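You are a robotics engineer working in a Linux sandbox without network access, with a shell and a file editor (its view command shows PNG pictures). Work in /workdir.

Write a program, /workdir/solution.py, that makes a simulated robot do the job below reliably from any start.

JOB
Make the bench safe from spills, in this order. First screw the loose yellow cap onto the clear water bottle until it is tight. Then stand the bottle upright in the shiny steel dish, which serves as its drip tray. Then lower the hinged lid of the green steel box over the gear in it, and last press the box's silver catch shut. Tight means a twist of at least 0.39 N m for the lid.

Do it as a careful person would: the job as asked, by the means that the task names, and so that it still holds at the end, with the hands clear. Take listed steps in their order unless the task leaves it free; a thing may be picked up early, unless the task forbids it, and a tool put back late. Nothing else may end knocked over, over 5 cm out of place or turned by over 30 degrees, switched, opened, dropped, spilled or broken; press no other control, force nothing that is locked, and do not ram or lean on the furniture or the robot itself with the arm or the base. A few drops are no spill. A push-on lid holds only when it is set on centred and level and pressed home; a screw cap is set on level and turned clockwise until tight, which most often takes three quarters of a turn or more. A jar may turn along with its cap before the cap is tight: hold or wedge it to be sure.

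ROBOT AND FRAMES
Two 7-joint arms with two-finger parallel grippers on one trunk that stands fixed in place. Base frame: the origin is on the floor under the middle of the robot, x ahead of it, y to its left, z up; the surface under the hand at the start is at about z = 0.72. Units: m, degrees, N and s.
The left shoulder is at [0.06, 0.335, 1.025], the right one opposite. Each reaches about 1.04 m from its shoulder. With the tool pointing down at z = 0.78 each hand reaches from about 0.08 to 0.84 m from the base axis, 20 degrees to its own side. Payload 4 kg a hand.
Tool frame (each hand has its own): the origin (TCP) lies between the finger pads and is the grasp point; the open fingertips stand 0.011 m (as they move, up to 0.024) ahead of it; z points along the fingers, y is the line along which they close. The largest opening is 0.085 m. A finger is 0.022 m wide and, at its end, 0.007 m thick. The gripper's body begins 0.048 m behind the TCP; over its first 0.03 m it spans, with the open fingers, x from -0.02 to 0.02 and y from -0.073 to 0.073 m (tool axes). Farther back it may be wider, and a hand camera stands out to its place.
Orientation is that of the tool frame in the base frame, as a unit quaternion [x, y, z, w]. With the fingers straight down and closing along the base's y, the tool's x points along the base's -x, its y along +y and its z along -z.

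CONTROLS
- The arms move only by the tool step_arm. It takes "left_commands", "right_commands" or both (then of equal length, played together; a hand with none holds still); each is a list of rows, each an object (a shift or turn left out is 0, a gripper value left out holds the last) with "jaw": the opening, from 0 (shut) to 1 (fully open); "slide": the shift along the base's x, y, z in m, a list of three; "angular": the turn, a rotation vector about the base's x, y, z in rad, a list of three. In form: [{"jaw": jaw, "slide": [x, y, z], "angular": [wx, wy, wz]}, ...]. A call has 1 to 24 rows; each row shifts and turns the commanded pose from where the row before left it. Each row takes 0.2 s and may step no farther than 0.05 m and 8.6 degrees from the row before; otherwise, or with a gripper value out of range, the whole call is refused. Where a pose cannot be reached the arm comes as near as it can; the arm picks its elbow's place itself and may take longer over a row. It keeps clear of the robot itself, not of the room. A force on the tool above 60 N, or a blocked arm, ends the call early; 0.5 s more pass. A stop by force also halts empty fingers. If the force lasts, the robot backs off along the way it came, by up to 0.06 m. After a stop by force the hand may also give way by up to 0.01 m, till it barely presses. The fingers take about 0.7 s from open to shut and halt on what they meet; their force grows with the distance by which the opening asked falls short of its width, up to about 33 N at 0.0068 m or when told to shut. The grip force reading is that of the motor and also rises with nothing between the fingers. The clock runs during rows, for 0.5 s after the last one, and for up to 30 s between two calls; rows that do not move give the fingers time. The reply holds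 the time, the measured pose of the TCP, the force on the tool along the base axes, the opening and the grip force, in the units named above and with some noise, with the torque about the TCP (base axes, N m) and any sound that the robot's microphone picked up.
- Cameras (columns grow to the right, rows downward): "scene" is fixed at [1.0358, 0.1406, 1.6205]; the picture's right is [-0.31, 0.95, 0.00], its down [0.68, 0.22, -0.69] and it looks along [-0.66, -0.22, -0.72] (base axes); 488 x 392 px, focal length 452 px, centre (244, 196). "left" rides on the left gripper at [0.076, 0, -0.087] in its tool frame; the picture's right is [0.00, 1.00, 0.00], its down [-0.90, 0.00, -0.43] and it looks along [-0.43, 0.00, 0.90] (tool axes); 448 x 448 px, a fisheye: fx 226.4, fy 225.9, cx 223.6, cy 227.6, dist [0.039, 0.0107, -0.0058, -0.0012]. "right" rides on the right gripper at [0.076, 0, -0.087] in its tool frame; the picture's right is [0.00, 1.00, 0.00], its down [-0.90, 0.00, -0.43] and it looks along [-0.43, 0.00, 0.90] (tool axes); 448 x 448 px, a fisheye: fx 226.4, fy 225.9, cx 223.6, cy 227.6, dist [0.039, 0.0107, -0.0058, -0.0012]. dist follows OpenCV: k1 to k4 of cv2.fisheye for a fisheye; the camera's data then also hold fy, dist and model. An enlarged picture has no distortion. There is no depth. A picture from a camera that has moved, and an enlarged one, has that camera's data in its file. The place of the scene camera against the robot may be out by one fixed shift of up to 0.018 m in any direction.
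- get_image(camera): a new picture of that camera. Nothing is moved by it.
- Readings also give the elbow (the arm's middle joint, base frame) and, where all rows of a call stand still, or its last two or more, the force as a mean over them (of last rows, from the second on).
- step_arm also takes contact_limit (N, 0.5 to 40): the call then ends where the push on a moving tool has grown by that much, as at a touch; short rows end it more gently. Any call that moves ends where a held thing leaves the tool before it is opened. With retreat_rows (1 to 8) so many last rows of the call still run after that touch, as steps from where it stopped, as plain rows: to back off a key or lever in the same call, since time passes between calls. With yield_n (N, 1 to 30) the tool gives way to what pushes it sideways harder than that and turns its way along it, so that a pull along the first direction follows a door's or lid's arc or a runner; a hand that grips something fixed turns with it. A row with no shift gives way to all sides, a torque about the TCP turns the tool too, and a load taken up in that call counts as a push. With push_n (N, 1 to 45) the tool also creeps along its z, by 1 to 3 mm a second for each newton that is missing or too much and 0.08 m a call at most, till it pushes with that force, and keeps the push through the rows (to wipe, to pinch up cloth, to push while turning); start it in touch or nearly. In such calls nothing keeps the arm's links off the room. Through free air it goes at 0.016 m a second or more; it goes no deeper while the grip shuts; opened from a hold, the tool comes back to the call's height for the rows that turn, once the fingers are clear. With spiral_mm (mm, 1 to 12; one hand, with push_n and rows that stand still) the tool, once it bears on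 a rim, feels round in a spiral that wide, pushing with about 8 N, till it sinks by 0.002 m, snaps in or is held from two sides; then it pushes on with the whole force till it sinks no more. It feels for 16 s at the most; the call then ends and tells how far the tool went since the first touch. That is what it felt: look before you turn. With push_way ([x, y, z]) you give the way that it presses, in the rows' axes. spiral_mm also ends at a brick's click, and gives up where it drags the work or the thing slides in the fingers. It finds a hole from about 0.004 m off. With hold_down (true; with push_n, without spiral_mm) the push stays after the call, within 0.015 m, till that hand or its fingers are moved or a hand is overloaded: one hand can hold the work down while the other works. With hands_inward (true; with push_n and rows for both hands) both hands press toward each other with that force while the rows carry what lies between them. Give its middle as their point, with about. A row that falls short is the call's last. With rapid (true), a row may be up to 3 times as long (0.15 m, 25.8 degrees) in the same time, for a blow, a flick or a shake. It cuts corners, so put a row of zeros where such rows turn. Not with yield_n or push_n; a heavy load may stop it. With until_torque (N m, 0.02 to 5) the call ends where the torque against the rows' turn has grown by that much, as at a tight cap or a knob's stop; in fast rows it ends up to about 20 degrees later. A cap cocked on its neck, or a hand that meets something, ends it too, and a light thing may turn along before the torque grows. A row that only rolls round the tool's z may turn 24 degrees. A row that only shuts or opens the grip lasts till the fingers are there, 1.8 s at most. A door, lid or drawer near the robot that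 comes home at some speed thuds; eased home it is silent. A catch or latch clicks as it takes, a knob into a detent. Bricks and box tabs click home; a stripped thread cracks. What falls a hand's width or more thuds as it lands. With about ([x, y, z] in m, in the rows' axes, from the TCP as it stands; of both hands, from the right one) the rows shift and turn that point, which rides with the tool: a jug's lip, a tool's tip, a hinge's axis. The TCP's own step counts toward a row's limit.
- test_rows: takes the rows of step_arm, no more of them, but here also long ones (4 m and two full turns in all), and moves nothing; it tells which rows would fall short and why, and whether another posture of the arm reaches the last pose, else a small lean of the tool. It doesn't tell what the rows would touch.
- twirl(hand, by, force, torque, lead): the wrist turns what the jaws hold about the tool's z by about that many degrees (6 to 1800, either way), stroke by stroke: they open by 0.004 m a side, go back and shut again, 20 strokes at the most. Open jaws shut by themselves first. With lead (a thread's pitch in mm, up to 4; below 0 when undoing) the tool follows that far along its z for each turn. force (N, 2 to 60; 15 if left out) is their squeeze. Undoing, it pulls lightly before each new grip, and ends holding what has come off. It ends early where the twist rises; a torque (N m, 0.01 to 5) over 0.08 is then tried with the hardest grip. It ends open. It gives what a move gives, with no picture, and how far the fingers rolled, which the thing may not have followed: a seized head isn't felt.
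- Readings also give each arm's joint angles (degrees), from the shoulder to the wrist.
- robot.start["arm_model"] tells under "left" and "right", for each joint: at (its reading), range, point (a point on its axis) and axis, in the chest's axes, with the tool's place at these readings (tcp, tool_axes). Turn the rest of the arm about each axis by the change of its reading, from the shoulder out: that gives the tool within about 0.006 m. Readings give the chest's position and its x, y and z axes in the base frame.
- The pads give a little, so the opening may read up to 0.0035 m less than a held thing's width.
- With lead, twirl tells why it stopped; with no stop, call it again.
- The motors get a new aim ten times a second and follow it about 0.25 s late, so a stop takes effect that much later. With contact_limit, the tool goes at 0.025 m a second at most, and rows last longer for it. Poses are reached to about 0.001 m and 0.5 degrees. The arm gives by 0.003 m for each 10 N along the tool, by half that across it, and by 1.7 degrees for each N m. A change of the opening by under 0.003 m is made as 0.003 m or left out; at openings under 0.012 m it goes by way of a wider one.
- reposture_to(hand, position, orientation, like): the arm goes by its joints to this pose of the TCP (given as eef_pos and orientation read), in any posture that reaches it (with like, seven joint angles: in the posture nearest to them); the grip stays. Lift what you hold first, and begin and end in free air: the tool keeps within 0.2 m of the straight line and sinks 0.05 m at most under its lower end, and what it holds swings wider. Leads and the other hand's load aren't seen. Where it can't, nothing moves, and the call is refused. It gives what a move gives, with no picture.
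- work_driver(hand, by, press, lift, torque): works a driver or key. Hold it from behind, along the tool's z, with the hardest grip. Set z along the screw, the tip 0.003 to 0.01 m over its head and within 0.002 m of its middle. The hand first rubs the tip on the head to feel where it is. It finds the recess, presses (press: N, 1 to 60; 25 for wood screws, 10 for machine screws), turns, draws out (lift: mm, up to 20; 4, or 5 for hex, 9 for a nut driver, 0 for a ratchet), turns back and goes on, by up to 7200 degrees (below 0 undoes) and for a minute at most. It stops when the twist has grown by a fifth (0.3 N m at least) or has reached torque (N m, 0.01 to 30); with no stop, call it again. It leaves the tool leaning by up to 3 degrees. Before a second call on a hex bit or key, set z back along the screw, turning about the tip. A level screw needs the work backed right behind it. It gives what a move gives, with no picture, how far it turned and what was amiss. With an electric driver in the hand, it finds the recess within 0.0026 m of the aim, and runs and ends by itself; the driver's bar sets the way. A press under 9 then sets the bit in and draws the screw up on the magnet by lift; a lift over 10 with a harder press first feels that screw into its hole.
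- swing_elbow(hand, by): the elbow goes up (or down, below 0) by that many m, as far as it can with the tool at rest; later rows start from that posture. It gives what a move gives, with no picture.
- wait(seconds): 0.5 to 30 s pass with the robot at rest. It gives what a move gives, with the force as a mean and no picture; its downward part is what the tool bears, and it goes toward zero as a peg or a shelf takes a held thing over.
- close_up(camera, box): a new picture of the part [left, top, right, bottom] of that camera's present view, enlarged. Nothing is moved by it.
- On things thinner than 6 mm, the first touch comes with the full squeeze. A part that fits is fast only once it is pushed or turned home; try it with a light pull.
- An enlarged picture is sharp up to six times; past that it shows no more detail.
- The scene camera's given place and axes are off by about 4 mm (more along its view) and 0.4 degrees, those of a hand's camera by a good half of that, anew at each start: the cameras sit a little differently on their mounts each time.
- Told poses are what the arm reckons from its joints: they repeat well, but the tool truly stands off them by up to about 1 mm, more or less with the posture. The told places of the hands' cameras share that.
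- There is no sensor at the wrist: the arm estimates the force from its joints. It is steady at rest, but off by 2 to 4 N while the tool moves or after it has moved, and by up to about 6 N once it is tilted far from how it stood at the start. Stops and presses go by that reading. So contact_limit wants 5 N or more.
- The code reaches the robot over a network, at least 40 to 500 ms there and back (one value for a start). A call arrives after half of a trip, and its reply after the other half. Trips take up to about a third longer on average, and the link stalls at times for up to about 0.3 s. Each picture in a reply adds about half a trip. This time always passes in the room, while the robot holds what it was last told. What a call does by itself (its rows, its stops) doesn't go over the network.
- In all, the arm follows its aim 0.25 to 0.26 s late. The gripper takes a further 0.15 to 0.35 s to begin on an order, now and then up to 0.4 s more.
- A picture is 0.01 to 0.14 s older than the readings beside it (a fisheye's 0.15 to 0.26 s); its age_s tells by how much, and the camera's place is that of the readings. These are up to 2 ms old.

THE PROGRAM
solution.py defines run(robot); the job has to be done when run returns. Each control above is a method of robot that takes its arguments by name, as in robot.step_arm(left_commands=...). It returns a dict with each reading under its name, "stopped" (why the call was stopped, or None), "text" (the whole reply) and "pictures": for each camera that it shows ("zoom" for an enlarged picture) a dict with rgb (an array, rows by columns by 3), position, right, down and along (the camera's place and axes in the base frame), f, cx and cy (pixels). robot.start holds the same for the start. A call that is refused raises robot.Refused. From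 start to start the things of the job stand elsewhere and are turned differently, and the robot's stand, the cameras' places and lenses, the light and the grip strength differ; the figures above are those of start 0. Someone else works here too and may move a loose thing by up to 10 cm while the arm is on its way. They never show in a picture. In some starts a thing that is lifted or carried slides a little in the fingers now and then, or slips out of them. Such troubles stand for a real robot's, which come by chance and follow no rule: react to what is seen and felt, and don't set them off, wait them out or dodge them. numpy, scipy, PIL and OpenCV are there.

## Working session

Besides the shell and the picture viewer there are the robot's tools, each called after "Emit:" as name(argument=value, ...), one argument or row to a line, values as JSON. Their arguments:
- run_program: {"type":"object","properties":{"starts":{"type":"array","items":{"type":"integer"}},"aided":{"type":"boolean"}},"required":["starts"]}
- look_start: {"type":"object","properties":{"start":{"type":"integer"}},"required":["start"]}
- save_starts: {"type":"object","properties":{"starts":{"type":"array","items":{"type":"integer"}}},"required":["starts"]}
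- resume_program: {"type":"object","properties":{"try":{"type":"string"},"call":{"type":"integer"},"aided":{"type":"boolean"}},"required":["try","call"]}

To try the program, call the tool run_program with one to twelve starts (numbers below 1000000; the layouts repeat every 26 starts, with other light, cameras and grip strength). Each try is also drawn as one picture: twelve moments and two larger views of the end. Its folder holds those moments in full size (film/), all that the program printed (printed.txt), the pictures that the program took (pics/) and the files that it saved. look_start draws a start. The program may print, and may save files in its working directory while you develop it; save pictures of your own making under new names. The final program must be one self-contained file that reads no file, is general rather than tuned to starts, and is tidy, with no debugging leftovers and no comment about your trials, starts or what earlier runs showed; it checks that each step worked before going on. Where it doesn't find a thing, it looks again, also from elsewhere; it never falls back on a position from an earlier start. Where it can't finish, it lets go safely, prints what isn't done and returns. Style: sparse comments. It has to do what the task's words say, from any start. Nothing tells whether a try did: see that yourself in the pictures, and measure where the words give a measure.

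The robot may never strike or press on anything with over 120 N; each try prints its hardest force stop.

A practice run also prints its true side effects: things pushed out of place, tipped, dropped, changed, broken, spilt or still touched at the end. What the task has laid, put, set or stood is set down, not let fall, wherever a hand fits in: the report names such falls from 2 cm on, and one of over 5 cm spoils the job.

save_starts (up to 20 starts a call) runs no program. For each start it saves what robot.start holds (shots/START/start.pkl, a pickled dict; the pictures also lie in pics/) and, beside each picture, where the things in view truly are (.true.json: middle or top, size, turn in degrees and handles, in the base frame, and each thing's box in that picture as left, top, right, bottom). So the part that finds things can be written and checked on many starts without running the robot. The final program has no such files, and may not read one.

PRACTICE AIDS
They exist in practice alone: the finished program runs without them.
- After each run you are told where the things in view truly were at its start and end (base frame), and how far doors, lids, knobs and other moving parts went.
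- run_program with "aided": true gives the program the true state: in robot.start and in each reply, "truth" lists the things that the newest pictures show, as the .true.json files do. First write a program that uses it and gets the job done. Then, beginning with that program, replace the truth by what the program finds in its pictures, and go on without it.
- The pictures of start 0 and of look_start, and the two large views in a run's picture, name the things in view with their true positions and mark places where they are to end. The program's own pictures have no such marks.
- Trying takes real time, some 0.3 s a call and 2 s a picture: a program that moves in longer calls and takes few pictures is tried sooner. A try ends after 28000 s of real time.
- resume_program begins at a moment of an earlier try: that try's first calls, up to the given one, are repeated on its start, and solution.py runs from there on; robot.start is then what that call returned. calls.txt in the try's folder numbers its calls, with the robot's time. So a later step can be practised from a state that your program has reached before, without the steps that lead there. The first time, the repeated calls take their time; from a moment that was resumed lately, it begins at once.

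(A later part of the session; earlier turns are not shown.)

```bash
cd /workdir && sed -n 1,420p dev/job.py
```

```text
# ---------------------------------------------------------------- the arms

SHOULDER = {"left": np.array([0.06, 0.335]), "right": np.array([0.06, -0.335])}
FULL_OPENING = 0.085
TIP_AHEAD = 0.0225
TOUCH_N = 6
# Balls (x, y, z, radius in the tool frame) that fill the half-open hand: fingers, knuckles, body, camera, wrist.
HAND_BALLS = np.array([[0, -0.031, 0.01, 0.013], [0, 0.031, 0.01, 0.013], [0, -0.045, -0.05, 0.025],
                       [0, 0.045, -0.05, 0.025], [0, 0, -0.11, 0.045], [0.072, 0, -0.095, 0.03],
                       [0, 0, -0.2, 0.05], [0, 0, -0.28, 0.06]])
HOLD_PITCH = 30
HOLD_POSTURE = [-45, 58, -25, 100, -45, 50, -42]


class Setback(Exception):
    """A step went wrong in a way that letting go and looking again may mend."""


def tool(yaw, pitch=90):
    """Fingers pointing pitch degrees below the level, toward yaw, with the camera on the near side."""
    return about_z(yaw) * Rot.from_euler("y", pitch - 90, degrees=True) * Rot.from_quat([0, 1, 0, 0])


def heading(rot):
    """The yaw of a tool, counted within the turn that the left wrist can make."""
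    y = rot.apply([0, 1, 0])
    return (np.degrees(np.arctan2(-y[0], y[1])) + 45) % 360 - 45


def toward(yaw):
    return about_z(yaw).apply([1.0, 0, 0])


def apart(a, b):
    return np.linalg.norm(np.asarray(a)[..., :2] - np.asarray(b)[..., :2], axis=-1)


def from_segment(points, a, b):
    points, a, b = np.asarray(points)[..., :2], np.asarray(a)[..., :2], np.asarray(b)[..., :2]
    s = np.clip(np.sum((points - a) * (b - a), -1) / (np.sum((b - a) ** 2, -1) + 1e-12), 0, 1)
    return np.linalg.norm(points - a - s[..., None] * (b - a), axis=-1)


def bearing(v):
    return np.degrees(np.arctan2(v[1], v[0]))


def cells(points):
    index = np.rint((points[..., :2] - GRID[0, 0]) / GRID_STEP).astype(int).clip(0, np.array(GRID.shape[:2]) - 1)
    return index[..., 0], index[..., 1]


def hold_yaw(place):
    """The way to point at the bottle that leaves the right wrist at an easy distance from its shoulder."""
    d = place[:2] - SHOULDER["right"]
    reach, hand, wrist = np.linalg.norm(d), 0.27, 0.5
    cos = np.clip((reach ** 2 + hand ** 2 - wrist ** 2) / (2 * reach * hand), -0.3, np.cos(np.radians(35)))
    return bearing(d) + np.degrees(np.arccos(cos))


class Hand:
    def __init__(self, robot, name, readings):
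        self.robot, self.name, self.readings = robot, name, readings
        self.lens_shift = np.zeros(3)

    @property
    def pos(self):
        return np.array(self.readings[self.name + "_eef_pos"], float)

    @property
    def rot(self):
        return Rot.from_quat(self.readings[self.name + "_orientation"])

    @property
    def width(self):
        return self.readings[self.name + "_width"]

    def call(self, control, **arguments):
        reply = getattr(self.robot, control)(**arguments)
        self.readings.update(reply)
        return reply

    def play(self, rows, **options):
        for i in range(0, len(rows), 24):
            stopped = self.call("step_arm", **{self.name + "_commands": rows[i:i + 24]}, **options)["stopped"]
            if stopped:
                return stopped
        return None

    def rows_through(self, poses, step, turn):
        rows, pos, rot = [], self.pos, self.rot
        for goal, goal_rot in poses:
            yaw, goal_yaw = (heading(rot), heading(goal_rot)) if self.name == "left" else (0, 0)
            base = about_z(-yaw) * rot
            lean = (about_z(-goal_yaw) * goal_rot * base.inv()).as_rotvec()
            angle = np.degrees(np.linalg.norm(lean)) + abs(goal_yaw - yaw)
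            n = int(np.ceil(max(1, np.linalg.norm(goal - pos) / step, angle / turn)))
            way = [about_z(yaw + (goal_yaw - yaw) * s) * Rot.from_rotvec(lean * s) * base
                   for s in np.linspace(0, 1, n + 1)]
            rows += [{"slide": ((goal - pos) / n).tolist(), "angular": (b * a.inv()).as_rotvec().tolist()}
                     for a, b in zip(way, way[1:])]
            pos, rot = goal, goal_rot
        return rows

    def follow(self, poses, step=0.04, turn=8):
        goal, rot = poses[-1]
        for way in (poses, poses[-1:]):
            stopped = self.play(self.rows_through(way, step, turn))
            if stopped:
                raise Setback(f"the {self.name} hand was {stopped}")
            if np.linalg.norm(goal - self.pos) < 0.005 and (rot * self.rot.inv()).magnitude() < 0.06:
                return
        raise Setback(f"the {self.name} hand cannot reach {np.round(goal, 3)}")

    def go(self, goal, rot=None, **options):
        self.follow([(np.array(goal, float), self.rot if rot is None else rot)], **options)

    def go_exactly(self, goal, rot, **options):
        for _ in range(3):
            self.go(goal, rot, **options)
            if np.linalg.norm(goal - self.pos) < 0.0006:
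                break

    def rise(self, z, **options):
        if self.pos[2] < z - 0.003:
            self.go(at_height(self.pos, z), **options)

    def feel(self, goal, rot=None):
        """Creeps toward the goal; tells whether it touched something on the way."""
        rows = self.rows_through([(np.array(goal, float), self.rot if rot is None else rot)], 0.002, 8)
        return self.play(rows, contact_limit=TOUCH_N) is not None

    def open_to(self, width):
        self.play([{"jaw": min(1.0, width / FULL_OPENING)}])

    def reposture(self, goal, rot, like):
        reply = self.call("reposture_to", hand=self.name, position=[float(v) for v in goal],
                          orientation=rot.as_quat().tolist(), like=like)
        if reply["stopped"]:
            raise Setback(f"the {self.name} arm was {reply['stopped']}")

    def corrected(self, pic):
        pic = {k: np.asarray(v) if isinstance(v, list) else v for k, v in pic.items()}
        return dict(pic, position=pic["position"] + self.rot.apply(self.lens_shift))

    def look(self):
        return self.corrected(self.robot.get_image(camera=self.name)["pictures"][self.name])

    def zoom(self, pic, place, radius):
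        """An enlarged picture of a ball of this radius in the present view."""
        size = pic["rgb"].shape[0]
        half = int(np.clip(pic["f"] * radius / np.linalg.norm(place - pic["position"]), 38, size / 2 - 1))
        u, v = (int(c) for c in np.clip(project(pic, place), half, size - half))
        reply = self.robot.close_up(camera=self.name, box=[u - half, v - half, u + half, v + half])
        return self.corrected(reply["pictures"]["zoom"])


# ---------------------------------------------------------------- the job

LOOKOUT = {"left": ([0.48, 0.25, 1.12], tool(10, 80), [11, 12, 0, 84, 0, 74, 158]),
           "right": ([0.52, -0.38, 1.12], tool(-25, 80), [-5, 15, 0, 82, 0, 75, 160])}
VIEWPOINTS = [("left", *LOOKOUT["left"][:2]), ("right", *LOOKOUT["right"][:2]),
              ("left", [0.50, 0.04, 1.12], tool(-10, 80)), ("right", [0.60, -0.16, 1.12], tool(-5, 78)),
              ("right", [0.42, -0.20, 1.16], tool(-10, 90)), ("right", [0.66, -0.32, 1.10], tool(-25, 80)),
              ("left", [0.62, 0.08, 1.10], tool(-10, 80)), ("left", [0.42, 0.15, 1.16], tool(0, 90))]
DISH_LOOKOUT = ([0.50, 0.0, 1.16], tool(-22, 76))
CLOSE_ROUNDS = [0.008, 0.004, 0.002, 0.0013]
ALL_ROUNDS = [0.012, 0.008, 0.004, 0.002, 0.002]
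LOOSE = [0.008, 0.008, 0.008, 0, 0, 0]
LEFT_REACH, WRIST_REACH = 0.63, 0.7
CAPPING_YAW = 45
TIPPING_YAW, TIPPING_PITCHES = 165, (55, 145)
ALL_YAWS = range(0, 271, 15)
CARRY_Z = 1.0
OVER_RIM = DISH_H + 0.025
TORQUE = 0.6
ATTEMPTS = 6


def lid_pose(box, angle):
    """The left hand with the lid's tab between its fingers, coming in from the side of the box."""
    t, pitch = np.radians([angle, np.interp(angle, [15, 45, LID_OPEN], [35, 42, 80])])
    along, normal = np.array([-np.cos(t), 0, np.sin(t)]), np.array([np.sin(t), 0, np.cos(t)])
    z = np.cos(pitch) * toward(-80) - np.sin(pitch) * UP
    y = unit(normal - z * (normal @ z))
    x = np.cross(y, z)
    corner = TAB_REACH * along + [0, TAB_END, 0]
    tcp = corner + np.interp(angle, [10, 60], [-0.0045, 0]) * x + 0.011 * y - (TIP_AHEAD - 0.014) * z
    return placed(box, tcp), Rot.from_rotvec(box[3:]) * Rot.from_matrix(np.c_[x, y, z])


def catch_pose(box, angle, z, gap=0.0):
    """Shut fingers beside the catch's tongue when that has turned by angle from open."""
    tcp = [CATCH_X, 0, 0] + 0.018 * toward(angle - 90) - (0.011 + gap) * toward(angle)
    return at_height(placed(box, tcp), z), tool(np.degrees(box[5]) + 90 + angle)


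class Job:
    def __init__(self, robot):
        readings = dict(robot.start)
        self.left, self.right = Hand(robot, "left", readings), Hand(robot, "right", readings)
        self.bottle = self.cap = self.dish = self.box = self.bare = None
        self.capped = False
        self.holding_bottle = self.holding_cap = False

    # ------------------------------------------------------------ looking

    def measure_cap(self, hand, pic, guess):
        """The cap near the guess: its middle, the bearing of its axis if it stands on edge, and if it lies right."""
        pic = hand.zoom(pic, guess, 0.04)
        flat = on_plane(pic, guess, TABLE + CAP_H / 2)
        pose, share = fit([pic], yellow, cap_outline, level(flat), LOOSE, ALL_ROUNDS)
        if share > 0.8 and abs(pose[2] - flat[2]) < 0.022:
            return on_plane(pic, pose[:3], flat[2]), None, not looks_hollow(pic, pose[:3])
        upright = on_plane(pic, guess, TABLE + CAP_R)
        turns = [Rot.from_euler("yz", [90, bearing(pic["position"] - upright) + yaw], degrees=True)
                 for yaw in range(-75, 76, 30)]
        pose, share = max((fit([pic], yellow, cap_outline, np.r_[upright, turn.as_rotvec()],
                               [0.004, 0.008, 0.008, 0.3, 0, 0], ALL_ROUNDS) for turn in turns), key=lambda f: f[1])
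        if share > 0.8:
            return on_plane(pic, pose[:3], upright[2]), bearing(Rot.from_rotvec(pose[3:]).apply(UP)), False
        return None, None, False

    def bottle_top(self, foot):
        """Where the bottle shows yellow: its neck ring, or the cap over that."""
        return foot + (RING_Z + CAP_TIGHT * self.capped) * UP

    def measure_top(self, hand, pic, foot):
        top, outline = self.bottle_top(foot), capped_outline if self.capped else ring_outline
        pose, share = fit([hand.zoom(pic, top, 0.04)], yellow, outline, level(top), LOOSE, ALL_ROUNDS)
        return pose[:3] if share > 0.55 and abs(pose[2] - top[2]) < 0.022 else None

    def measure_bottle(self, hand, pic, foot):
        """The foot of the upright bottle near this guess, from a picture taken above it."""
        top = self.measure_top(hand, pic, foot)
        return None if top is None else at_height(on_plane(pic, top, self.bottle_top(foot)[2]), foot[2])

    def bottle_stands(self, play):
        """Whether the right camera, from the side, sees the bottle's top within this play of its place."""
        pic = self.right.look()
        top = self.measure_top(self.right, pic, self.bottle)
        if top is None:
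            return False
        off, sight = top - self.bottle_top(self.bottle), unit(top - pic["position"])
        return np.linalg.norm(np.cross(off, sight)) < play and abs(off @ sight) < play + 0.016

    def search_bottle(self, hand, pic):
        for self.capped in (True, False):
            score = cap_score(pic, self.bottle_top(TABLE * UP)[2]) - 0.5 if self.capped else ring_score(pic)
            for guess in peaks(score, TABLE, 0.17):
                foot = self.measure_bottle(hand, pic, guess) if apart(guess, pic["position"]) < 0.5 else None
                if foot is not None:
                    return foot
        return None

    def search_cap(self, hand, pic):
        z = TABLE + CAP_H / 2
        for guess in peaks(cap_score(pic, z), z, 0.3):
            cap = self.measure_cap(hand, pic, guess)[0]
            if cap is not None:
                return cap
        return None

    def measure_box(self, pics, lid_angle, guess=None):
        guess = search_box(pics, lid_angle) if guess is None else guess
        return fit(pics, olive, box_outline(lid_angle), guess, [0.02, 0.02, 0, 0, 0, 0.1], [0.02, 0.012, 0.007])

    def to_lookout(self, hand):
        hand.rise(1.08)
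        hand.reposture(*LOOKOUT[hand.name])

    def survey(self):
        """Finds the bottle, the cap, the dish and the box, from as many viewpoints as it takes."""
        if self.holding_bottle:
            raise Setback("the right hand still holds the bottle")
        self.bottle = self.cap = self.dish = self.box = None
        self.bare = np.zeros(GRID.shape[:2], bool)
        for hand in sorted((self.left, self.right), key=lambda h: -abs(h.pos[1])):
            self.to_lookout(hand)
        rims = []
        for name, position, rot in VIEWPOINTS:
            hand, other = (self.left, self.right) if name == "left" else (self.right, self.left)
            if apart(other.pos, position) < 0.33:
                other.go(*LOOKOUT[other.name][:2])
            hand.go(position, rot)
            pic = hand.look()
            self.bare |= bare_mat(pic)
            rims.append(dish_score(pic))
            if self.bottle is None:
                self.bottle = self.search_bottle(hand, pic)
            if self.cap is None and not self.capped:
                self.cap = self.search_cap(hand, pic)
            if self.box is None and name == "left":
                box, share = self.measure_box([pic], LID_OPEN)
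                self.box = box if share > 0.5 else None
            if len(rims) >= 4:
                self.dish = next(iter(peaks(np.sort(rims, 0)[-2:].mean(0), TABLE + DISH_FLOOR, 0.42)), None)
                found = {"bottle": self.bottle, "cap": self.bottle if self.capped else self.cap,
                         "dish": self.dish, "box": self.box}
                missing = [thing for thing, place in found.items() if place is None]
                if not missing:
                    return
        raise Setback("cannot find the " + " or the ".join(missing))

    def from_box(self, points):
        """How far points lie from the box and from the space under its open lid."""
        local = (np.asarray(points)[..., :2] - self.box[:2]) @ about_z(np.degrees(self.box[5])).as_matrix()[:2, :2]
        return np.linalg.norm((np.abs(local - [-0.065, 0]) - [0.11, BOX_HALF]).clip(0), axis=-1)

    def from_clutter(self):
        """A map of the distance to the nearest thing on the bench other than the bottle and the cap."""
        bare = self.bare | (apart(GRID, self.bottle) < 0.06)
        if self.cap is not None:
            bare |= apart(GRID, self.cap) < 0.03
        bare = cv2.morphologyEx(bare.astype(np.uint8), cv2.MORPH_CLOSE, np.ones((4, 4), np.uint8))
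        room = cv2.distanceTransform(bare, cv2.DIST_L2, 5) * GRID_STEP
        return np.minimum.reduce([room, apart(GRID, self.dish) - DISH_R, self.from_box(GRID)])

    # ------------------------------------------------------------ the bottle

    def locate_bottle(self):
        """A close look from above, with the bottle's top in the middle of the picture."""
        right = self.right
        if apart(self.left.pos, self.bottle) < 0.35:
            self.left.go(*LOOKOUT["left"][:2])
        if apart(self.bottle, self.dish) < DISH_R - BOTTLE_R:
            self.bottle = at_height(self.bottle, self.dish[2])
        rot = tool(bearing(self.bottle[:2] - SHOULDER["right"]) - 15, 70)
        right.go(self.bottle_top(self.bottle) - rot.apply([0, 0, 0.1]), rot)
        pic = right.look()
        foot = self.measure_bottle(right, pic, self.bottle)
        if foot is None:
            raise Setback("the bottle is no longer where it stood")
        self.bottle = foot
        right.rise(1.1)

    def grip_bottle(self):
        """Comes in from the side by stages, looking at each whether the bottle still stands there."""
        right = self.right
        yaw = hold_yaw(self.bottle)
        rot = tool(yaw, HOLD_PITCH)
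        right.reposture(self.bottle + (GRIP_Z + 0.27) * UP - 0.11 * toward(yaw), rot, HOLD_POSTURE)
        for back, up in ((0.11, 0.16), (0.11, 0.05), (0.075, 0.045), (0.048, 0.045)):
            right.go(self.bottle + (GRIP_Z + up) * UP - back * toward(yaw), rot, step=0.03)
            if not self.bottle_stands(0.009):
                raise Setback("the bottle is no longer where it stood")
        right.go(self.bottle + GRIP_Z * UP, rot, step=0.015)
        self.shut_on_bottle()

    def shut_on_bottle(self):
        right = self.right
        right.open_to(0)
        if not 0.05 < right.width < 0.07:
            raise Setback("the fingers missed the bottle")
        self.holding_bottle = True
        self.bottle = at_height(right.pos, self.bottle[2])
        label = self.measure_label(0)
        if label is not None:
            right.lens_shift += right.rot.inv().apply(self.bottle + GRIP_Z * UP - label[:3])

    def measure_label(self, tilt):
        right = self.right
        upright = right.rot * tool(0, HOLD_PITCH).inv()
        pic = right.zoom(right.look(), right.pos - 0.03 * UP, 0.058)
        pose, share = fit([pic], green, label_outline, np.r_[right.pos, upright.as_rotvec()],
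                          [0.003, 0.003, 0.012, 0, tilt, 0], [0.022, 0.012, 0.005, 0.002], contrast=0.2)
        return pose if share > 0.55 else None

    def bottle_in_hand(self):
        """The foot and the attitude of the held bottle, as it now sits in the fingers."""
        right = self.right
        if right.width < 0.05:
            self.holding_bottle = False
            raise Setback("the bottle slipped out of the fingers")
        label = self.measure_label(0.15)
        if label is None:
            return right.pos - GRIP_Z * UP, right.rot * tool(0, HOLD_PITCH).inv()
        return placed(label, -GRIP_Z * UP), Rot.from_rotvec(label[3:])

    def carry_bottle(self, foot_goal, yaw, step):
        """Takes the bottle's foot to the goal, standing it upright on the way."""
        right = self.right
        foot, attitude = self.bottle_in_hand()
        turn = about_z(yaw) * attitude.inv()
        right.go(foot_goal + turn.apply(right.pos - foot), turn * right.rot, step=step, turn=3)

    def lower_bottle(self, floor):
        """Lowers the bottle till it stands; gives how far above the floor that was."""
        right = self.right
        self.carry_bottle(floor + 0.008 * UP, heading(right.rot), 0.008)
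        foot, _ = self.bottle_in_hand()
        hang = right.pos[2] - foot[2]
        right.feel(at_height(right.pos, floor[2] + hang - 0.008))
        return right.pos[2] - hang - floor[2]

    def work_spot(self):
        """The nearest bare place where the left hand gets at both the neck and the cap, and how high to carry."""
        room = self.from_clutter()
        spots, spot_room = GRID[::5, ::5].reshape(-1, 2), room[::5, ::5].ravel()
        way = self.bottle[:2] + np.linspace(0, 1, 40)[:, None, None] * (spots - self.bottle[:2])
        way_room = room[cells(way)]
        blocked = way_room.min(0) < min(BOTTLE_R + 0.008, way_room[0, 0] - 0.003)
        cost = apart(spots, self.bottle) + 20 * (BOTTLE_R + 0.018 - spot_room).clip(0)
        cost += 20 * ((apart(spots, SHOULDER["left"]) - LEFT_REACH).clip(0) + (0.1 - self.from_box(spots)).clip(0)
                      + (0.37 - spots[:, 0]).clip(0) + (spots[:, 1] - 0.02).clip(0))
        if not self.capped:
            blocked |= from_segment(self.cap, self.bottle[:2], spots) < BOTTLE_R + CAP_R + 0.01
            arms = np.array([from_segment(self.cap, p, p - 0.3 * toward(hold_yaw(p))[:2]) for p in spots])
            cost += 20 * (0.13 - arms).clip(0)
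        best = np.argmin(cost + 0.15 * blocked)
        return at_height(spots[best], TABLE), OVER_RIM if blocked[best] else 0.015

    def move_to_work_spot(self):
        right = self.right
        spot, lift = self.work_spot()
        if apart(spot, self.bottle) < 0.012:
            return
        right.go(right.pos + lift * UP, step=0.008)
```

```bash
cd /workdir && sed -n 420,900p dev/job.py; cat dev/logger.py
```

```text
        right.go(right.pos + lift * UP, step=0.008)
        start, stages = self.bottle, int(np.ceil(apart(spot, self.bottle) / 0.08))
        for s in np.linspace(0, 1, stages + 1)[1:]:
            place = start + s * (spot - start)
            self.carry_bottle(place + lift * UP, hold_yaw(place), 0.012)
        if abs(self.lower_bottle(spot)) > 0.007:
            raise Setback("the bottle does not stand on the bare bench")
        self.bottle = spot
        self.release_bottle()
        right.go(spot + GRIP_Z * UP, tool(hold_yaw(spot), HOLD_PITCH), step=0.008, turn=3)
        self.shut_on_bottle()

    def release_bottle(self):
        self.right.open_to(2 * BOTTLE_R + 0.004)
        self.right.open_to(FULL_OPENING)
        self.holding_bottle = False

    def back_off_bottle(self):
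        right = self.right
        right.go(right.pos - 0.1 * toward(heading(right.rot)) + 0.04 * UP, step=0.02)

    # ------------------------------------------------------------ the cap

    def measure_neck(self):
        """The middle of the neck ring. Two views half a turn apart also tell how the left camera sits."""
        left, seen = self.left, []
        for yaw in (CAPPING_YAW + 180, CAPPING_YAW):
            left.go(at_height(self.bottle, CARRY_Z), tool(yaw))
            ring = self.bottle + RING_Z * UP
            pic = left.zoom(left.look(), ring, 0.032)
            pose, share = fit([pic], yellow, ring_outline, level(ring), [0.01, 0.01, 0.01, 0, 0, 0],
                              [0.012, *CLOSE_ROUNDS])
            if share < 0.5:
                raise Setback("cannot make out the bottle's neck")
            seen.append((pose[:3], left.rot))
        neck = at_height(np.mean([p for p, _ in seen], 0), TABLE + RING_Z)
        left.lens_shift += np.mean([rot.inv().apply(neck - p) for p, rot in seen], 0)
        return neck

    def clearest(self, yaws, pitches, liked):
        """The yaw that keeps the left hand at the cap within reach and clearest of other things, at all these pitches."""
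        room = self.from_clutter()
        right_wrist = self.bottle - 0.3 * toward(heading(self.right.rot))
        lid = [placed(self.box, [0.025, s * BOX_HALF, 0]) for s in (-1, 1)]

        def clearance(yaw, pitch):
            balls = self.cap + tool(yaw, pitch).apply(HAND_BALLS[:, :3] - [0, 0, TIP_AHEAD])
            things = [(room[cells(balls)], 0.045), (self.from_box(balls), BOX_H),
                      (from_segment(balls, *lid) - 0.03, 0.25),
                      (from_segment(balls, self.bottle, right_wrist) - 0.045, 0.26)]
            gaps = [np.maximum(beside, balls[:, 2] - TABLE - height) - HAND_BALLS[:, 3] for beside, height in things]
            spare = WRIST_REACH - apart(balls[-1], SHOULDER["left"])
            return min(np.min(gaps), spare, 0.012) + 0.1 * min(np.min(gaps[1:]), 0.04) - 1e-5 * abs(yaw - liked)

        return max(yaws, key=lambda yaw: min(clearance(yaw, pitch) for pitch in pitches))

    def look_at_cap(self, height, rot):
        left = self.left
        left.go(at_height(self.cap, TABLE + height), rot)
        cap, axis, lies_right = self.measure_cap(left, left.look(), self.cap)
        if cap is None:
            raise Setback("the cap is no longer where it lay")
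        self.cap = cap
        return axis, lies_right

    def shut_on_cap(self):
        self.left.open_to(0)
        if abs(self.left.width - 2 * CAP_R) > 0.004:
            raise Setback("the fingers missed the cap")
        self.holding_cap = True

    def tipping_spot(self):
        cost = apart(GRID, self.cap) + 20 * sum(lack.clip(0) for lack in (
            0.05 - self.from_clutter(), apart(GRID, SHOULDER["left"]) - 0.5, 0.1 - self.from_box(GRID),
            0.15 - apart(GRID, self.bottle), GRID[..., 1] - self.box[1]))
        return GRID[np.unravel_index(cost.argmin(), cost.shape)]

    def tip_cap(self, axis):
        """Turns the cap by a quarter about the line of the grip: from flat onto its edge, or from there down flat."""
        left, flat, start = self.left, axis is None, self.cap
        yaws = ALL_YAWS if flat else [(axis + half + 45) % 360 - 45 for half in (0, 180)]
        first = tool(self.clearest(yaws, TIPPING_PITCHES[:1], TIPPING_YAW), TIPPING_PITCHES[0])
        self.cap = at_height(self.tipping_spot(), TABLE + (CAP_R if flat else CAP_H / 2))
        second = tool(self.clearest(range(105, 211, 15), TIPPING_PITCHES, TIPPING_YAW), TIPPING_PITCHES[1])
        # The cap is taken just inside the corner of the pads that is lowest while it lies flat.
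        hold = [0.011 if flat else -0.011, 0, TIP_AHEAD] + 0.005 * (first if flat else second).inv().apply(UP)
        grip, rest = start - first.apply(hold), self.cap - second.apply(hold)
        left.rise(CARRY_Z)
        left.follow([(at_height(grip, CARRY_Z), tool(heading(first))), (grip + 0.06 * UP, tool(heading(first))),
                     (grip + 0.035 * UP, first)])
        left.feel(grip, first)
        self.shut_on_cap()
        left.go(grip + 0.035 * UP, step=0.01)
        if abs(heading(first) - heading(second)) > 20 or apart(grip, rest) > 0.06:
            left.follow([(grip + 0.07 * UP, tool(heading(first))), (at_height(grip, CARRY_Z), tool(heading(first))),
                         (at_height(rest, CARRY_Z), tool(heading(second))), (rest + 0.07 * UP, tool(heading(second)))],
                        step=0.025)
        left.go(rest + 0.025 * UP, second, turn=6)
        left.feel(rest - 0.008 * UP, second)
        left.open_to(0.04)
        self.holding_cap = False
        left.rise(TABLE + 0.07, step=0.015)
        left.follow([(at_height(self.cap, z), tool(heading(second))) for z in (TABLE + 0.11, CARRY_Z)])

    def pick_cap(self):
        left = self.left
        for _ in range(6):
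            left.open_to(0.052)
            rot = tool(self.clearest(ALL_YAWS, [90], CAPPING_YAW))
            left.go(at_height(self.cap, CARRY_Z), rot)
            self.look_at_cap(0.15, rot)
            axis, lies_right = self.look_at_cap(0.075, rot)
            if lies_right:
                break
            self.tip_cap(axis)
        else:
            raise Setback("cannot turn the cap open side down")
        self.look_at_cap(0.05, rot)
        left.go(at_height(self.cap, TABLE + 0.045), rot)
        if not left.feel(at_height(self.cap, TABLE + 0.012), rot) or left.pos[2] > TABLE + 0.026:
            raise Setback("the fingers did not come down on the bench around the cap")
        left.go(at_height(self.cap, left.pos[2] + 0.004), rot)
        self.shut_on_cap()
        left.rise(CARRY_Z, step=0.02)

    def cap_in_hand(self, pic):
        left = self.left
        guess = np.r_[left.pos + left.rot.apply([0, 0, 0.018]), (left.rot * tool(0).inv()).as_rotvec()]
        pose, share = fit([pic], yellow, cap_outline, guess, [0.006, 0.002, 0.006, 0, 0.2, 0], [0.012, *CLOSE_ROUNDS])
        if share < 0.5 or abs(left.width - 2 * CAP_R) > 0.004:
            raise Setback("the cap is not held as it should be")
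        return pose

    def line_up_cap(self, neck, height):
        """Holds the cap level and centred this far above the neck ring; gives how far it is below the TCP."""
        left = self.left
        for _ in range(5):
            pic = left.zoom(left.look(), (neck + left.pos) / 2, 0.036)
            cap = self.cap_in_hand(pic)
            ring, share = fit([pic], yellow, ring_outline, level(neck), [0.002, 0.002, 0.0007, 0, 0, 0],
                              CLOSE_ROUNDS[1:])
            goal = at_height(ring if share > 0.6 else neck, neck[2] + height)
            turn = about_z(CAPPING_YAW) * Rot.from_rotvec(cap[3:]).inv()
            if turn.magnitude() < 0.035:
                turn = Rot.identity()
                if apart(goal, cap) < 0.0005 and abs(goal[2] - cap[2]) < 0.002:
                    break
            left.go(goal + turn.apply(left.pos - cap[:3]), turn * left.rot, step=0.008, turn=4)
        return left.pos[2] - cap[2]

    def seat_cap(self, neck):
        left = self.left
        left.go(at_height(neck, CARRY_Z), tool(CAPPING_YAW), step=0.02)
        half_way = neck[2] + (CAP_SEATED + CAP_ON_RIM) / 2
        for last in (False, False, True):
            hang = self.line_up_cap(neck, CAP_ON_RIM + 0.014)
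            if not left.feel(at_height(left.pos, neck[2] + hang + CAP_SEATED - 0.007)):
                raise Setback("the cap met no neck")
            if last and left.pos[2] - hang > half_way:
                left.play([{}] * 3, push_n=8, spiral_mm=4)
            if left.pos[2] - hang < half_way:
                left.open_to(0.047)
                self.holding_cap, self.capped = False, True
                return
            left.go(left.pos + 0.014 * UP, step=0.008)
        raise Setback("the cap does not go onto the neck")

    def cap_on_neck(self, guess):
        left = self.left
        pose, share = fit([left.zoom(left.look(), guess, 0.026)], yellow, cap_top_outline, level(guess),
                          [0.004, 0.004, 0.004, 0, 0, 0], CLOSE_ROUNDS)
        if share < 0.7:
            raise Setback("the cap does not sit on the neck")
        return pose[:3]

    def tighten(self, neck):
        left = self.left
        start = self.cap_on_neck(neck + CAP_SEATED * UP)
        left.go_exactly(at_height(neck, start[2] + 0.0195), tool(CAPPING_YAW), step=0.008)
        for _ in range(3):
            reply = left.call("twirl", hand="left", by=540, force=20, torque=TORQUE, lead=3)
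            if "rose to the torque" in reply["text"]:
                break
        else:
            raise Setback(f"the cap does not tighten: {reply['stopped']}")
        left.open_to(0.047)
        left.go(at_height(neck, start[2] + 0.0195), tool(CAPPING_YAW))
        end = self.cap_on_neck(neck + CAP_TIGHT * UP)
        if start[2] - end[2] < 0.0015 and end[2] - neck[2] > CAP_TIGHT + 0.001:
            raise Setback("the cap binds before it is down")
        left.open_to(FULL_OPENING)
        left.rise(1.08)

    # ------------------------------------------------------------ the four steps

    def screw_cap_on(self):
        self.survey()
        self.locate_bottle()
        self.grip_bottle()
        self.move_to_work_spot()
        if self.capped:
            neck = self.bottle + RING_Z * UP
            self.left.open_to(0.047)
            self.left.go(at_height(neck, CARRY_Z), tool(CAPPING_YAW))
            neck = at_height(self.cap_on_neck(neck + CAP_SEATED * UP), neck[2])
        else:
            neck = self.measure_neck()
            self.pick_cap()
            self.seat_cap(neck)
        self.tighten(neck)

    def stand_in_dish(self):
        left, right = self.left, self.right
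        if not self.holding_bottle:
            self.survey()
            self.locate_bottle()
            if apart(self.bottle, self.dish) < 0.022:
                return
            self.grip_bottle()
        left.go(*DISH_LOOKOUT)
        hover = (OVER_RIM - DISH_FLOOR) * UP
        right.go(right.pos + OVER_RIM * UP, step=0.012)
        for _ in range(4):
            self.carry_bottle(self.dish + hover, hold_yaw(self.dish), 0.018)
            score = sum(dish_score(hand.look()) for hand in (left, right))
            seen = peaks(score, self.dish[2], 0.55, near=self.dish)
            if not seen:
                raise Setback("cannot see the dish under the bottle")
            moved, self.dish = apart(seen[0], self.dish), seen[0]
            if moved < 0.012:
                break
        self.carry_bottle(self.dish + hover, hold_yaw(self.dish), 0.008)
        if abs(self.lower_bottle(self.dish)) > 0.007:
            raise Setback("the bottle does not stand on the floor of the dish")
        self.bottle = self.dish
        self.release_bottle()
        self.back_off_bottle()
        stands = self.bottle_stands(0.015)
        right.rise(1.05)
        if not stands:
            raise Setback("the bottle does not stand upright in the dish")

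    def view_box(self):
        """Looks at the box from above; gives whether its lid is down."""
        left, pics = self.left, []
        left.rise(1.03)
        middle = at_height(placed(self.box, [-BOX_DEPTH / 2, 0, 0]), 1.03)
        for yaw in sorted((90, 270), key=lambda yaw: abs(yaw - heading(left.rot))):
            left.go(middle + 0.076 * toward(yaw), tool(yaw))
            pics.append(left.look())
        fits = {angle: self.measure_box(pics, angle) for angle in (0, LID_OPEN)}
        covered = {angle: self.lid_cover(pics, box, angle) * share for angle, (box, share) in fits.items()}
        angle = max(covered, key=covered.get)
        if covered[angle] < 0.5:
            raise Setback("cannot make out the box")
        self.box = fits[angle][0]
        return angle == 0

    @staticmethod
    def lid_cover(pics, box, angle):
        """The share of the lid's face that looks olive, were it at this angle."""
        reach, across = np.mgrid[0.02:0.15:0.01, -0.1:0.101:0.01].reshape(2, -1)
        t = np.radians(angle)
        points = placed(box, np.c_[-reach * np.cos(t), across, reach * np.sin(t)])
        return np.mean([sample(olive(pic), project(pic, points)[None]) > 0.3 for pic in pics])

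    def check_box_in_place(self, lid_angle):
        box, share = self.measure_box([self.left.look()], lid_angle, self.box)
        if share < 0.3 or apart(box, self.box) > 0.008:
            raise Setback("the box is no longer where it stood")

    def lower_lid(self):
        left = self.left
        left.open_to(0.043)
        if self.view_box():
            return
        tcp, rot = lid_pose(self.box, LID_OPEN)
        around_tab = tcp - rot.apply([0, 0.01, 0])
        left.go(around_tab - rot.apply([0, 0, 0.06]), rot)
        self.check_box_in_place(LID_OPEN)
        if left.feel(around_tab, rot):
            raise Setback("the fingers met the lid's edge")
        left.open_to(0.022)
        left.follow([lid_pose(self.box, a) for a in np.arange(LID_OPEN, 17, -3)], step=0.01)
        left.follow([lid_pose(self.box, a) for a in (*np.arange(16.5, 5, -1.5), *np.arange(5, -1.1, -0.5))],
                    step=0.005)
        left.open_to(0.043)
        left.go(left.pos - 0.03 * toward(np.degrees(self.box[5])), step=0.01)
        if not self.view_box():
            raise Setback("the lid is still up")

    def catch_is_shut(self, play):
        left = self.left
        yaw = np.degrees(self.box[5])
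        pivot = placed(self.box, [CATCH_X, 0, 0.007])
        left.go(pivot + 0.085 * UP, tool(yaw + 180))
        pose, share = fit([left.zoom(left.look(), pivot, 0.03)], not_olive, tongue_outline, level(pivot, yaw),
                          [0.003, 0.003, 0, 0, 0, 0.3], [0.005, 0.003, 0.002, 0.0015])
        return share > 0.7 and abs(np.degrees(pose[5]) - yaw) < play

    def shut_catch(self):
        left = self.left
        if left.width > 0.06 and not self.view_box():
            raise Setback("the lid is up")
        left.open_to(0)
        on_lid = placed(self.box, [CATCH_X + 0.02, -0.035, 0.003]) + 0.0244 * UP
        left.go(on_lid + 0.08 * UP, catch_pose(self.box, 0, 0)[1])
        self.check_box_in_place(0)
        left.go(on_lid + 0.012 * UP)
        if not left.feel(on_lid - 0.012 * UP) or abs(left.pos[2] - on_lid[2]) > 0.005:
            raise Setback("the lid does not lie flat on the box")
        z = left.pos[2] + 0.0012
        for end, play in ((93, 2), (97, 2.5), (102, 5)):
            left.rise(z + 0.03)
            tcp, rot = catch_pose(self.box, 0, z, gap=0.009)
            left.go(tcp + 0.03 * UP, rot)
            if left.feel(tcp, rot):
                raise Setback("the fingers met the catch from above")
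            sweep = [catch_pose(self.box, a, z) for a in np.linspace(0, end, 25)]
            left.play(left.rows_through(sweep, 0.003, 8), contact_limit=8)
            left.rise(z + 0.04, step=0.008)
            if self.catch_is_shut(play):
                left.rise(1.05)
                return
        raise Setback("the catch is not shut")

    # ------------------------------------------------------------ letting go

    def free_left(self):
        """Sets the cap back down if it is held, and takes the left hand clear."""
        left = self.left
        if self.holding_cap and left.width > 0.008:
            if apart(left.pos, self.cap) > 0.04:
                left.rise(CARRY_Z)
                left.go(at_height(self.cap, CARRY_Z), tool(self.clearest(ALL_YAWS, [90], CAPPING_YAW)), step=0.02)
            left.go(at_height(left.pos, min(left.pos[2], TABLE + 0.06)), step=0.02)
            left.feel(at_height(left.pos, TABLE + 0.005))
        self.holding_cap = False
        if left.pos[2] < 1.02:
            left.open_to(max(left.width, 0.047))
            left.play(left.rows_through([(left.pos - left.rot.apply([0, 0, 0.06]), left.rot)], 0.015, 8))
        left.go(at_height(left.pos, 1.08), tool(heading(left.rot), 85))
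        left.open_to(FULL_OPENING)

    def free_right(self):
        """Stands the bottle back where it last stood if it is held, and takes the right hand clear."""
        right = self.right
        if self.holding_bottle and right.width > 0.05:
            if apart(right.pos, self.bottle) > 0.015:
                right.rise(TABLE + GRIP_Z + OVER_RIM, step=0.012)
                self.carry_bottle(at_height(self.bottle, TABLE + OVER_RIM), hold_yaw(self.bottle), 0.018)
            self.lower_bottle(self.bottle)
            self.release_bottle()
        self.holding_bottle = False
        if right.pos[2] < 0.98:
            right.open_to(FULL_OPENING)
            self.back_off_bottle()
        right.rise(1.08)


def attempt(robot, what, action):
    try:
        action()
        return True
    except (Setback, robot.Refused) as trouble:
        print(f"Trying to {what}: {trouble}")
        return False


def run(robot):
    job = Job(robot)
    steps = [("screw the cap on", job.screw_cap_on), ("stand the bottle in the dish", job.stand_in_dish),
             ("lower the box's lid", job.lower_lid), ("press the catch shut", job.shut_catch)]
    for number, (what, step) in enumerate(steps):
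        for _ in range(ATTEMPTS):
            if attempt(robot, what, step):
                break
            attempt(robot, "take the left hand clear", job.free_left)
            attempt(robot, "take the right hand clear", job.free_right)
        else:
            print("Not done: " + "; ".join(name for name, _ in steps[number:]))
            return
    print("Done: the bottle is capped and in its dish, the box is shut and latched.")


import pickle, sys, traceback
_run, _fit, _LOG, _F = run, fit, [], open('dev.txt','w')
def _say(*a): print(*a,file=_F,flush=True)
def _where():
    f=sys._getframe(); names=[]
    while f:
        if type(f.f_locals.get('self')).__name__=='Job': names.append(f.f_code.co_name)
        f=f.f_back
    return '/'.join(names[::-1][1:] or names)
def fit(pics,feature,outline,start,sigma,reaches,**k):
    p,q=_fit(pics,feature,outline,start,sigma,reaches,**k)
    _say('FIT',_where(),len(_LOG)-1,feature.__name__,np.round(p[:3],4),'d',np.round((p[:3]-start[:3])*1000,1),'rot',np.round(np.degrees((Rot.from_rotvec(start[3:]).inv()*Rot.from_rotvec(p[3:])).as_rotvec()),1),'q %.2f'%q)
    return p,q
class _Proxy:
    def __init__(s,r): s.r=r; s.start=r.start; s.Refused=r.Refused; s.last=r.start; s.T={}; s.shown={}; s.n=0; s.tr(r.start)
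    def tr(s,o):
        T={t['name']:t for t in o.get('truth') or []}; s.T.update(T)
        for n,t in T.items():
            if n in('water bottle','lid','steel parts dish','green steel battery box','battery box lid','battery box catch'):
                v=np.r_[np.array(t['centre'])*1000,t.get('tilt',t.get('now'))]
                if n not in s.shown or np.abs(v-s.shown[n]).max()>1.2: s.shown[n]=v; _say('TRUE',n,v.round(1).tolist())
        return list(T)
    def __getattr__(s,name):
        def f(**k):
            s.n+=1
            try: o=getattr(s.r,name)(**k)
            except s.Refused as e: _say('REFUSED',s.n,name,e); raise
            if 'left_eef_pos' in o:
                s.last=o; h=k.get('hand') or ('left' if 'left_commands' in k else 'right')
                ex=[l for l in o['text'].split('\n') if not l.startswith(('t:','left_','right_','chest','truth')) and 'joints allow' not in l]
                _say('CALL',s.n,_where(),name,h,'t',o['t'],o[h+'_eef_pos'],'w',o[h+'_width'],'F',o[h+'_ft_force'],'j',np.round(o[h+'_joint angles']).astype(int).tolist(),('EXTRA %s'%ex) if ex else '')
            else:
                fresh=s.tr(o); c=k['camera']
                _LOG.append(dict(tag=_where()+('_zoom' if name=='close_up' else ''),cam=c,pic=o['pictures']['zoom' if name=='close_up' else c],truth=dict(s.T),fresh=fresh,pose=(s.last[c+'_eef_pos'],s.last[c+'_orientation']) if c!='scene' else None,t=s.last['t'],call=s.n))
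            return o
        return f
def run(robot):
    import builtins
    globals()['print']=lambda *a,**k:(builtins.print(*a,**k),None if k else builtins.print('PRINT',*a,file=_F,flush=True))
    try: _run(_Proxy(robot))
    finally: pickle.dump(_LOG,open('log.pkl','wb'))
```

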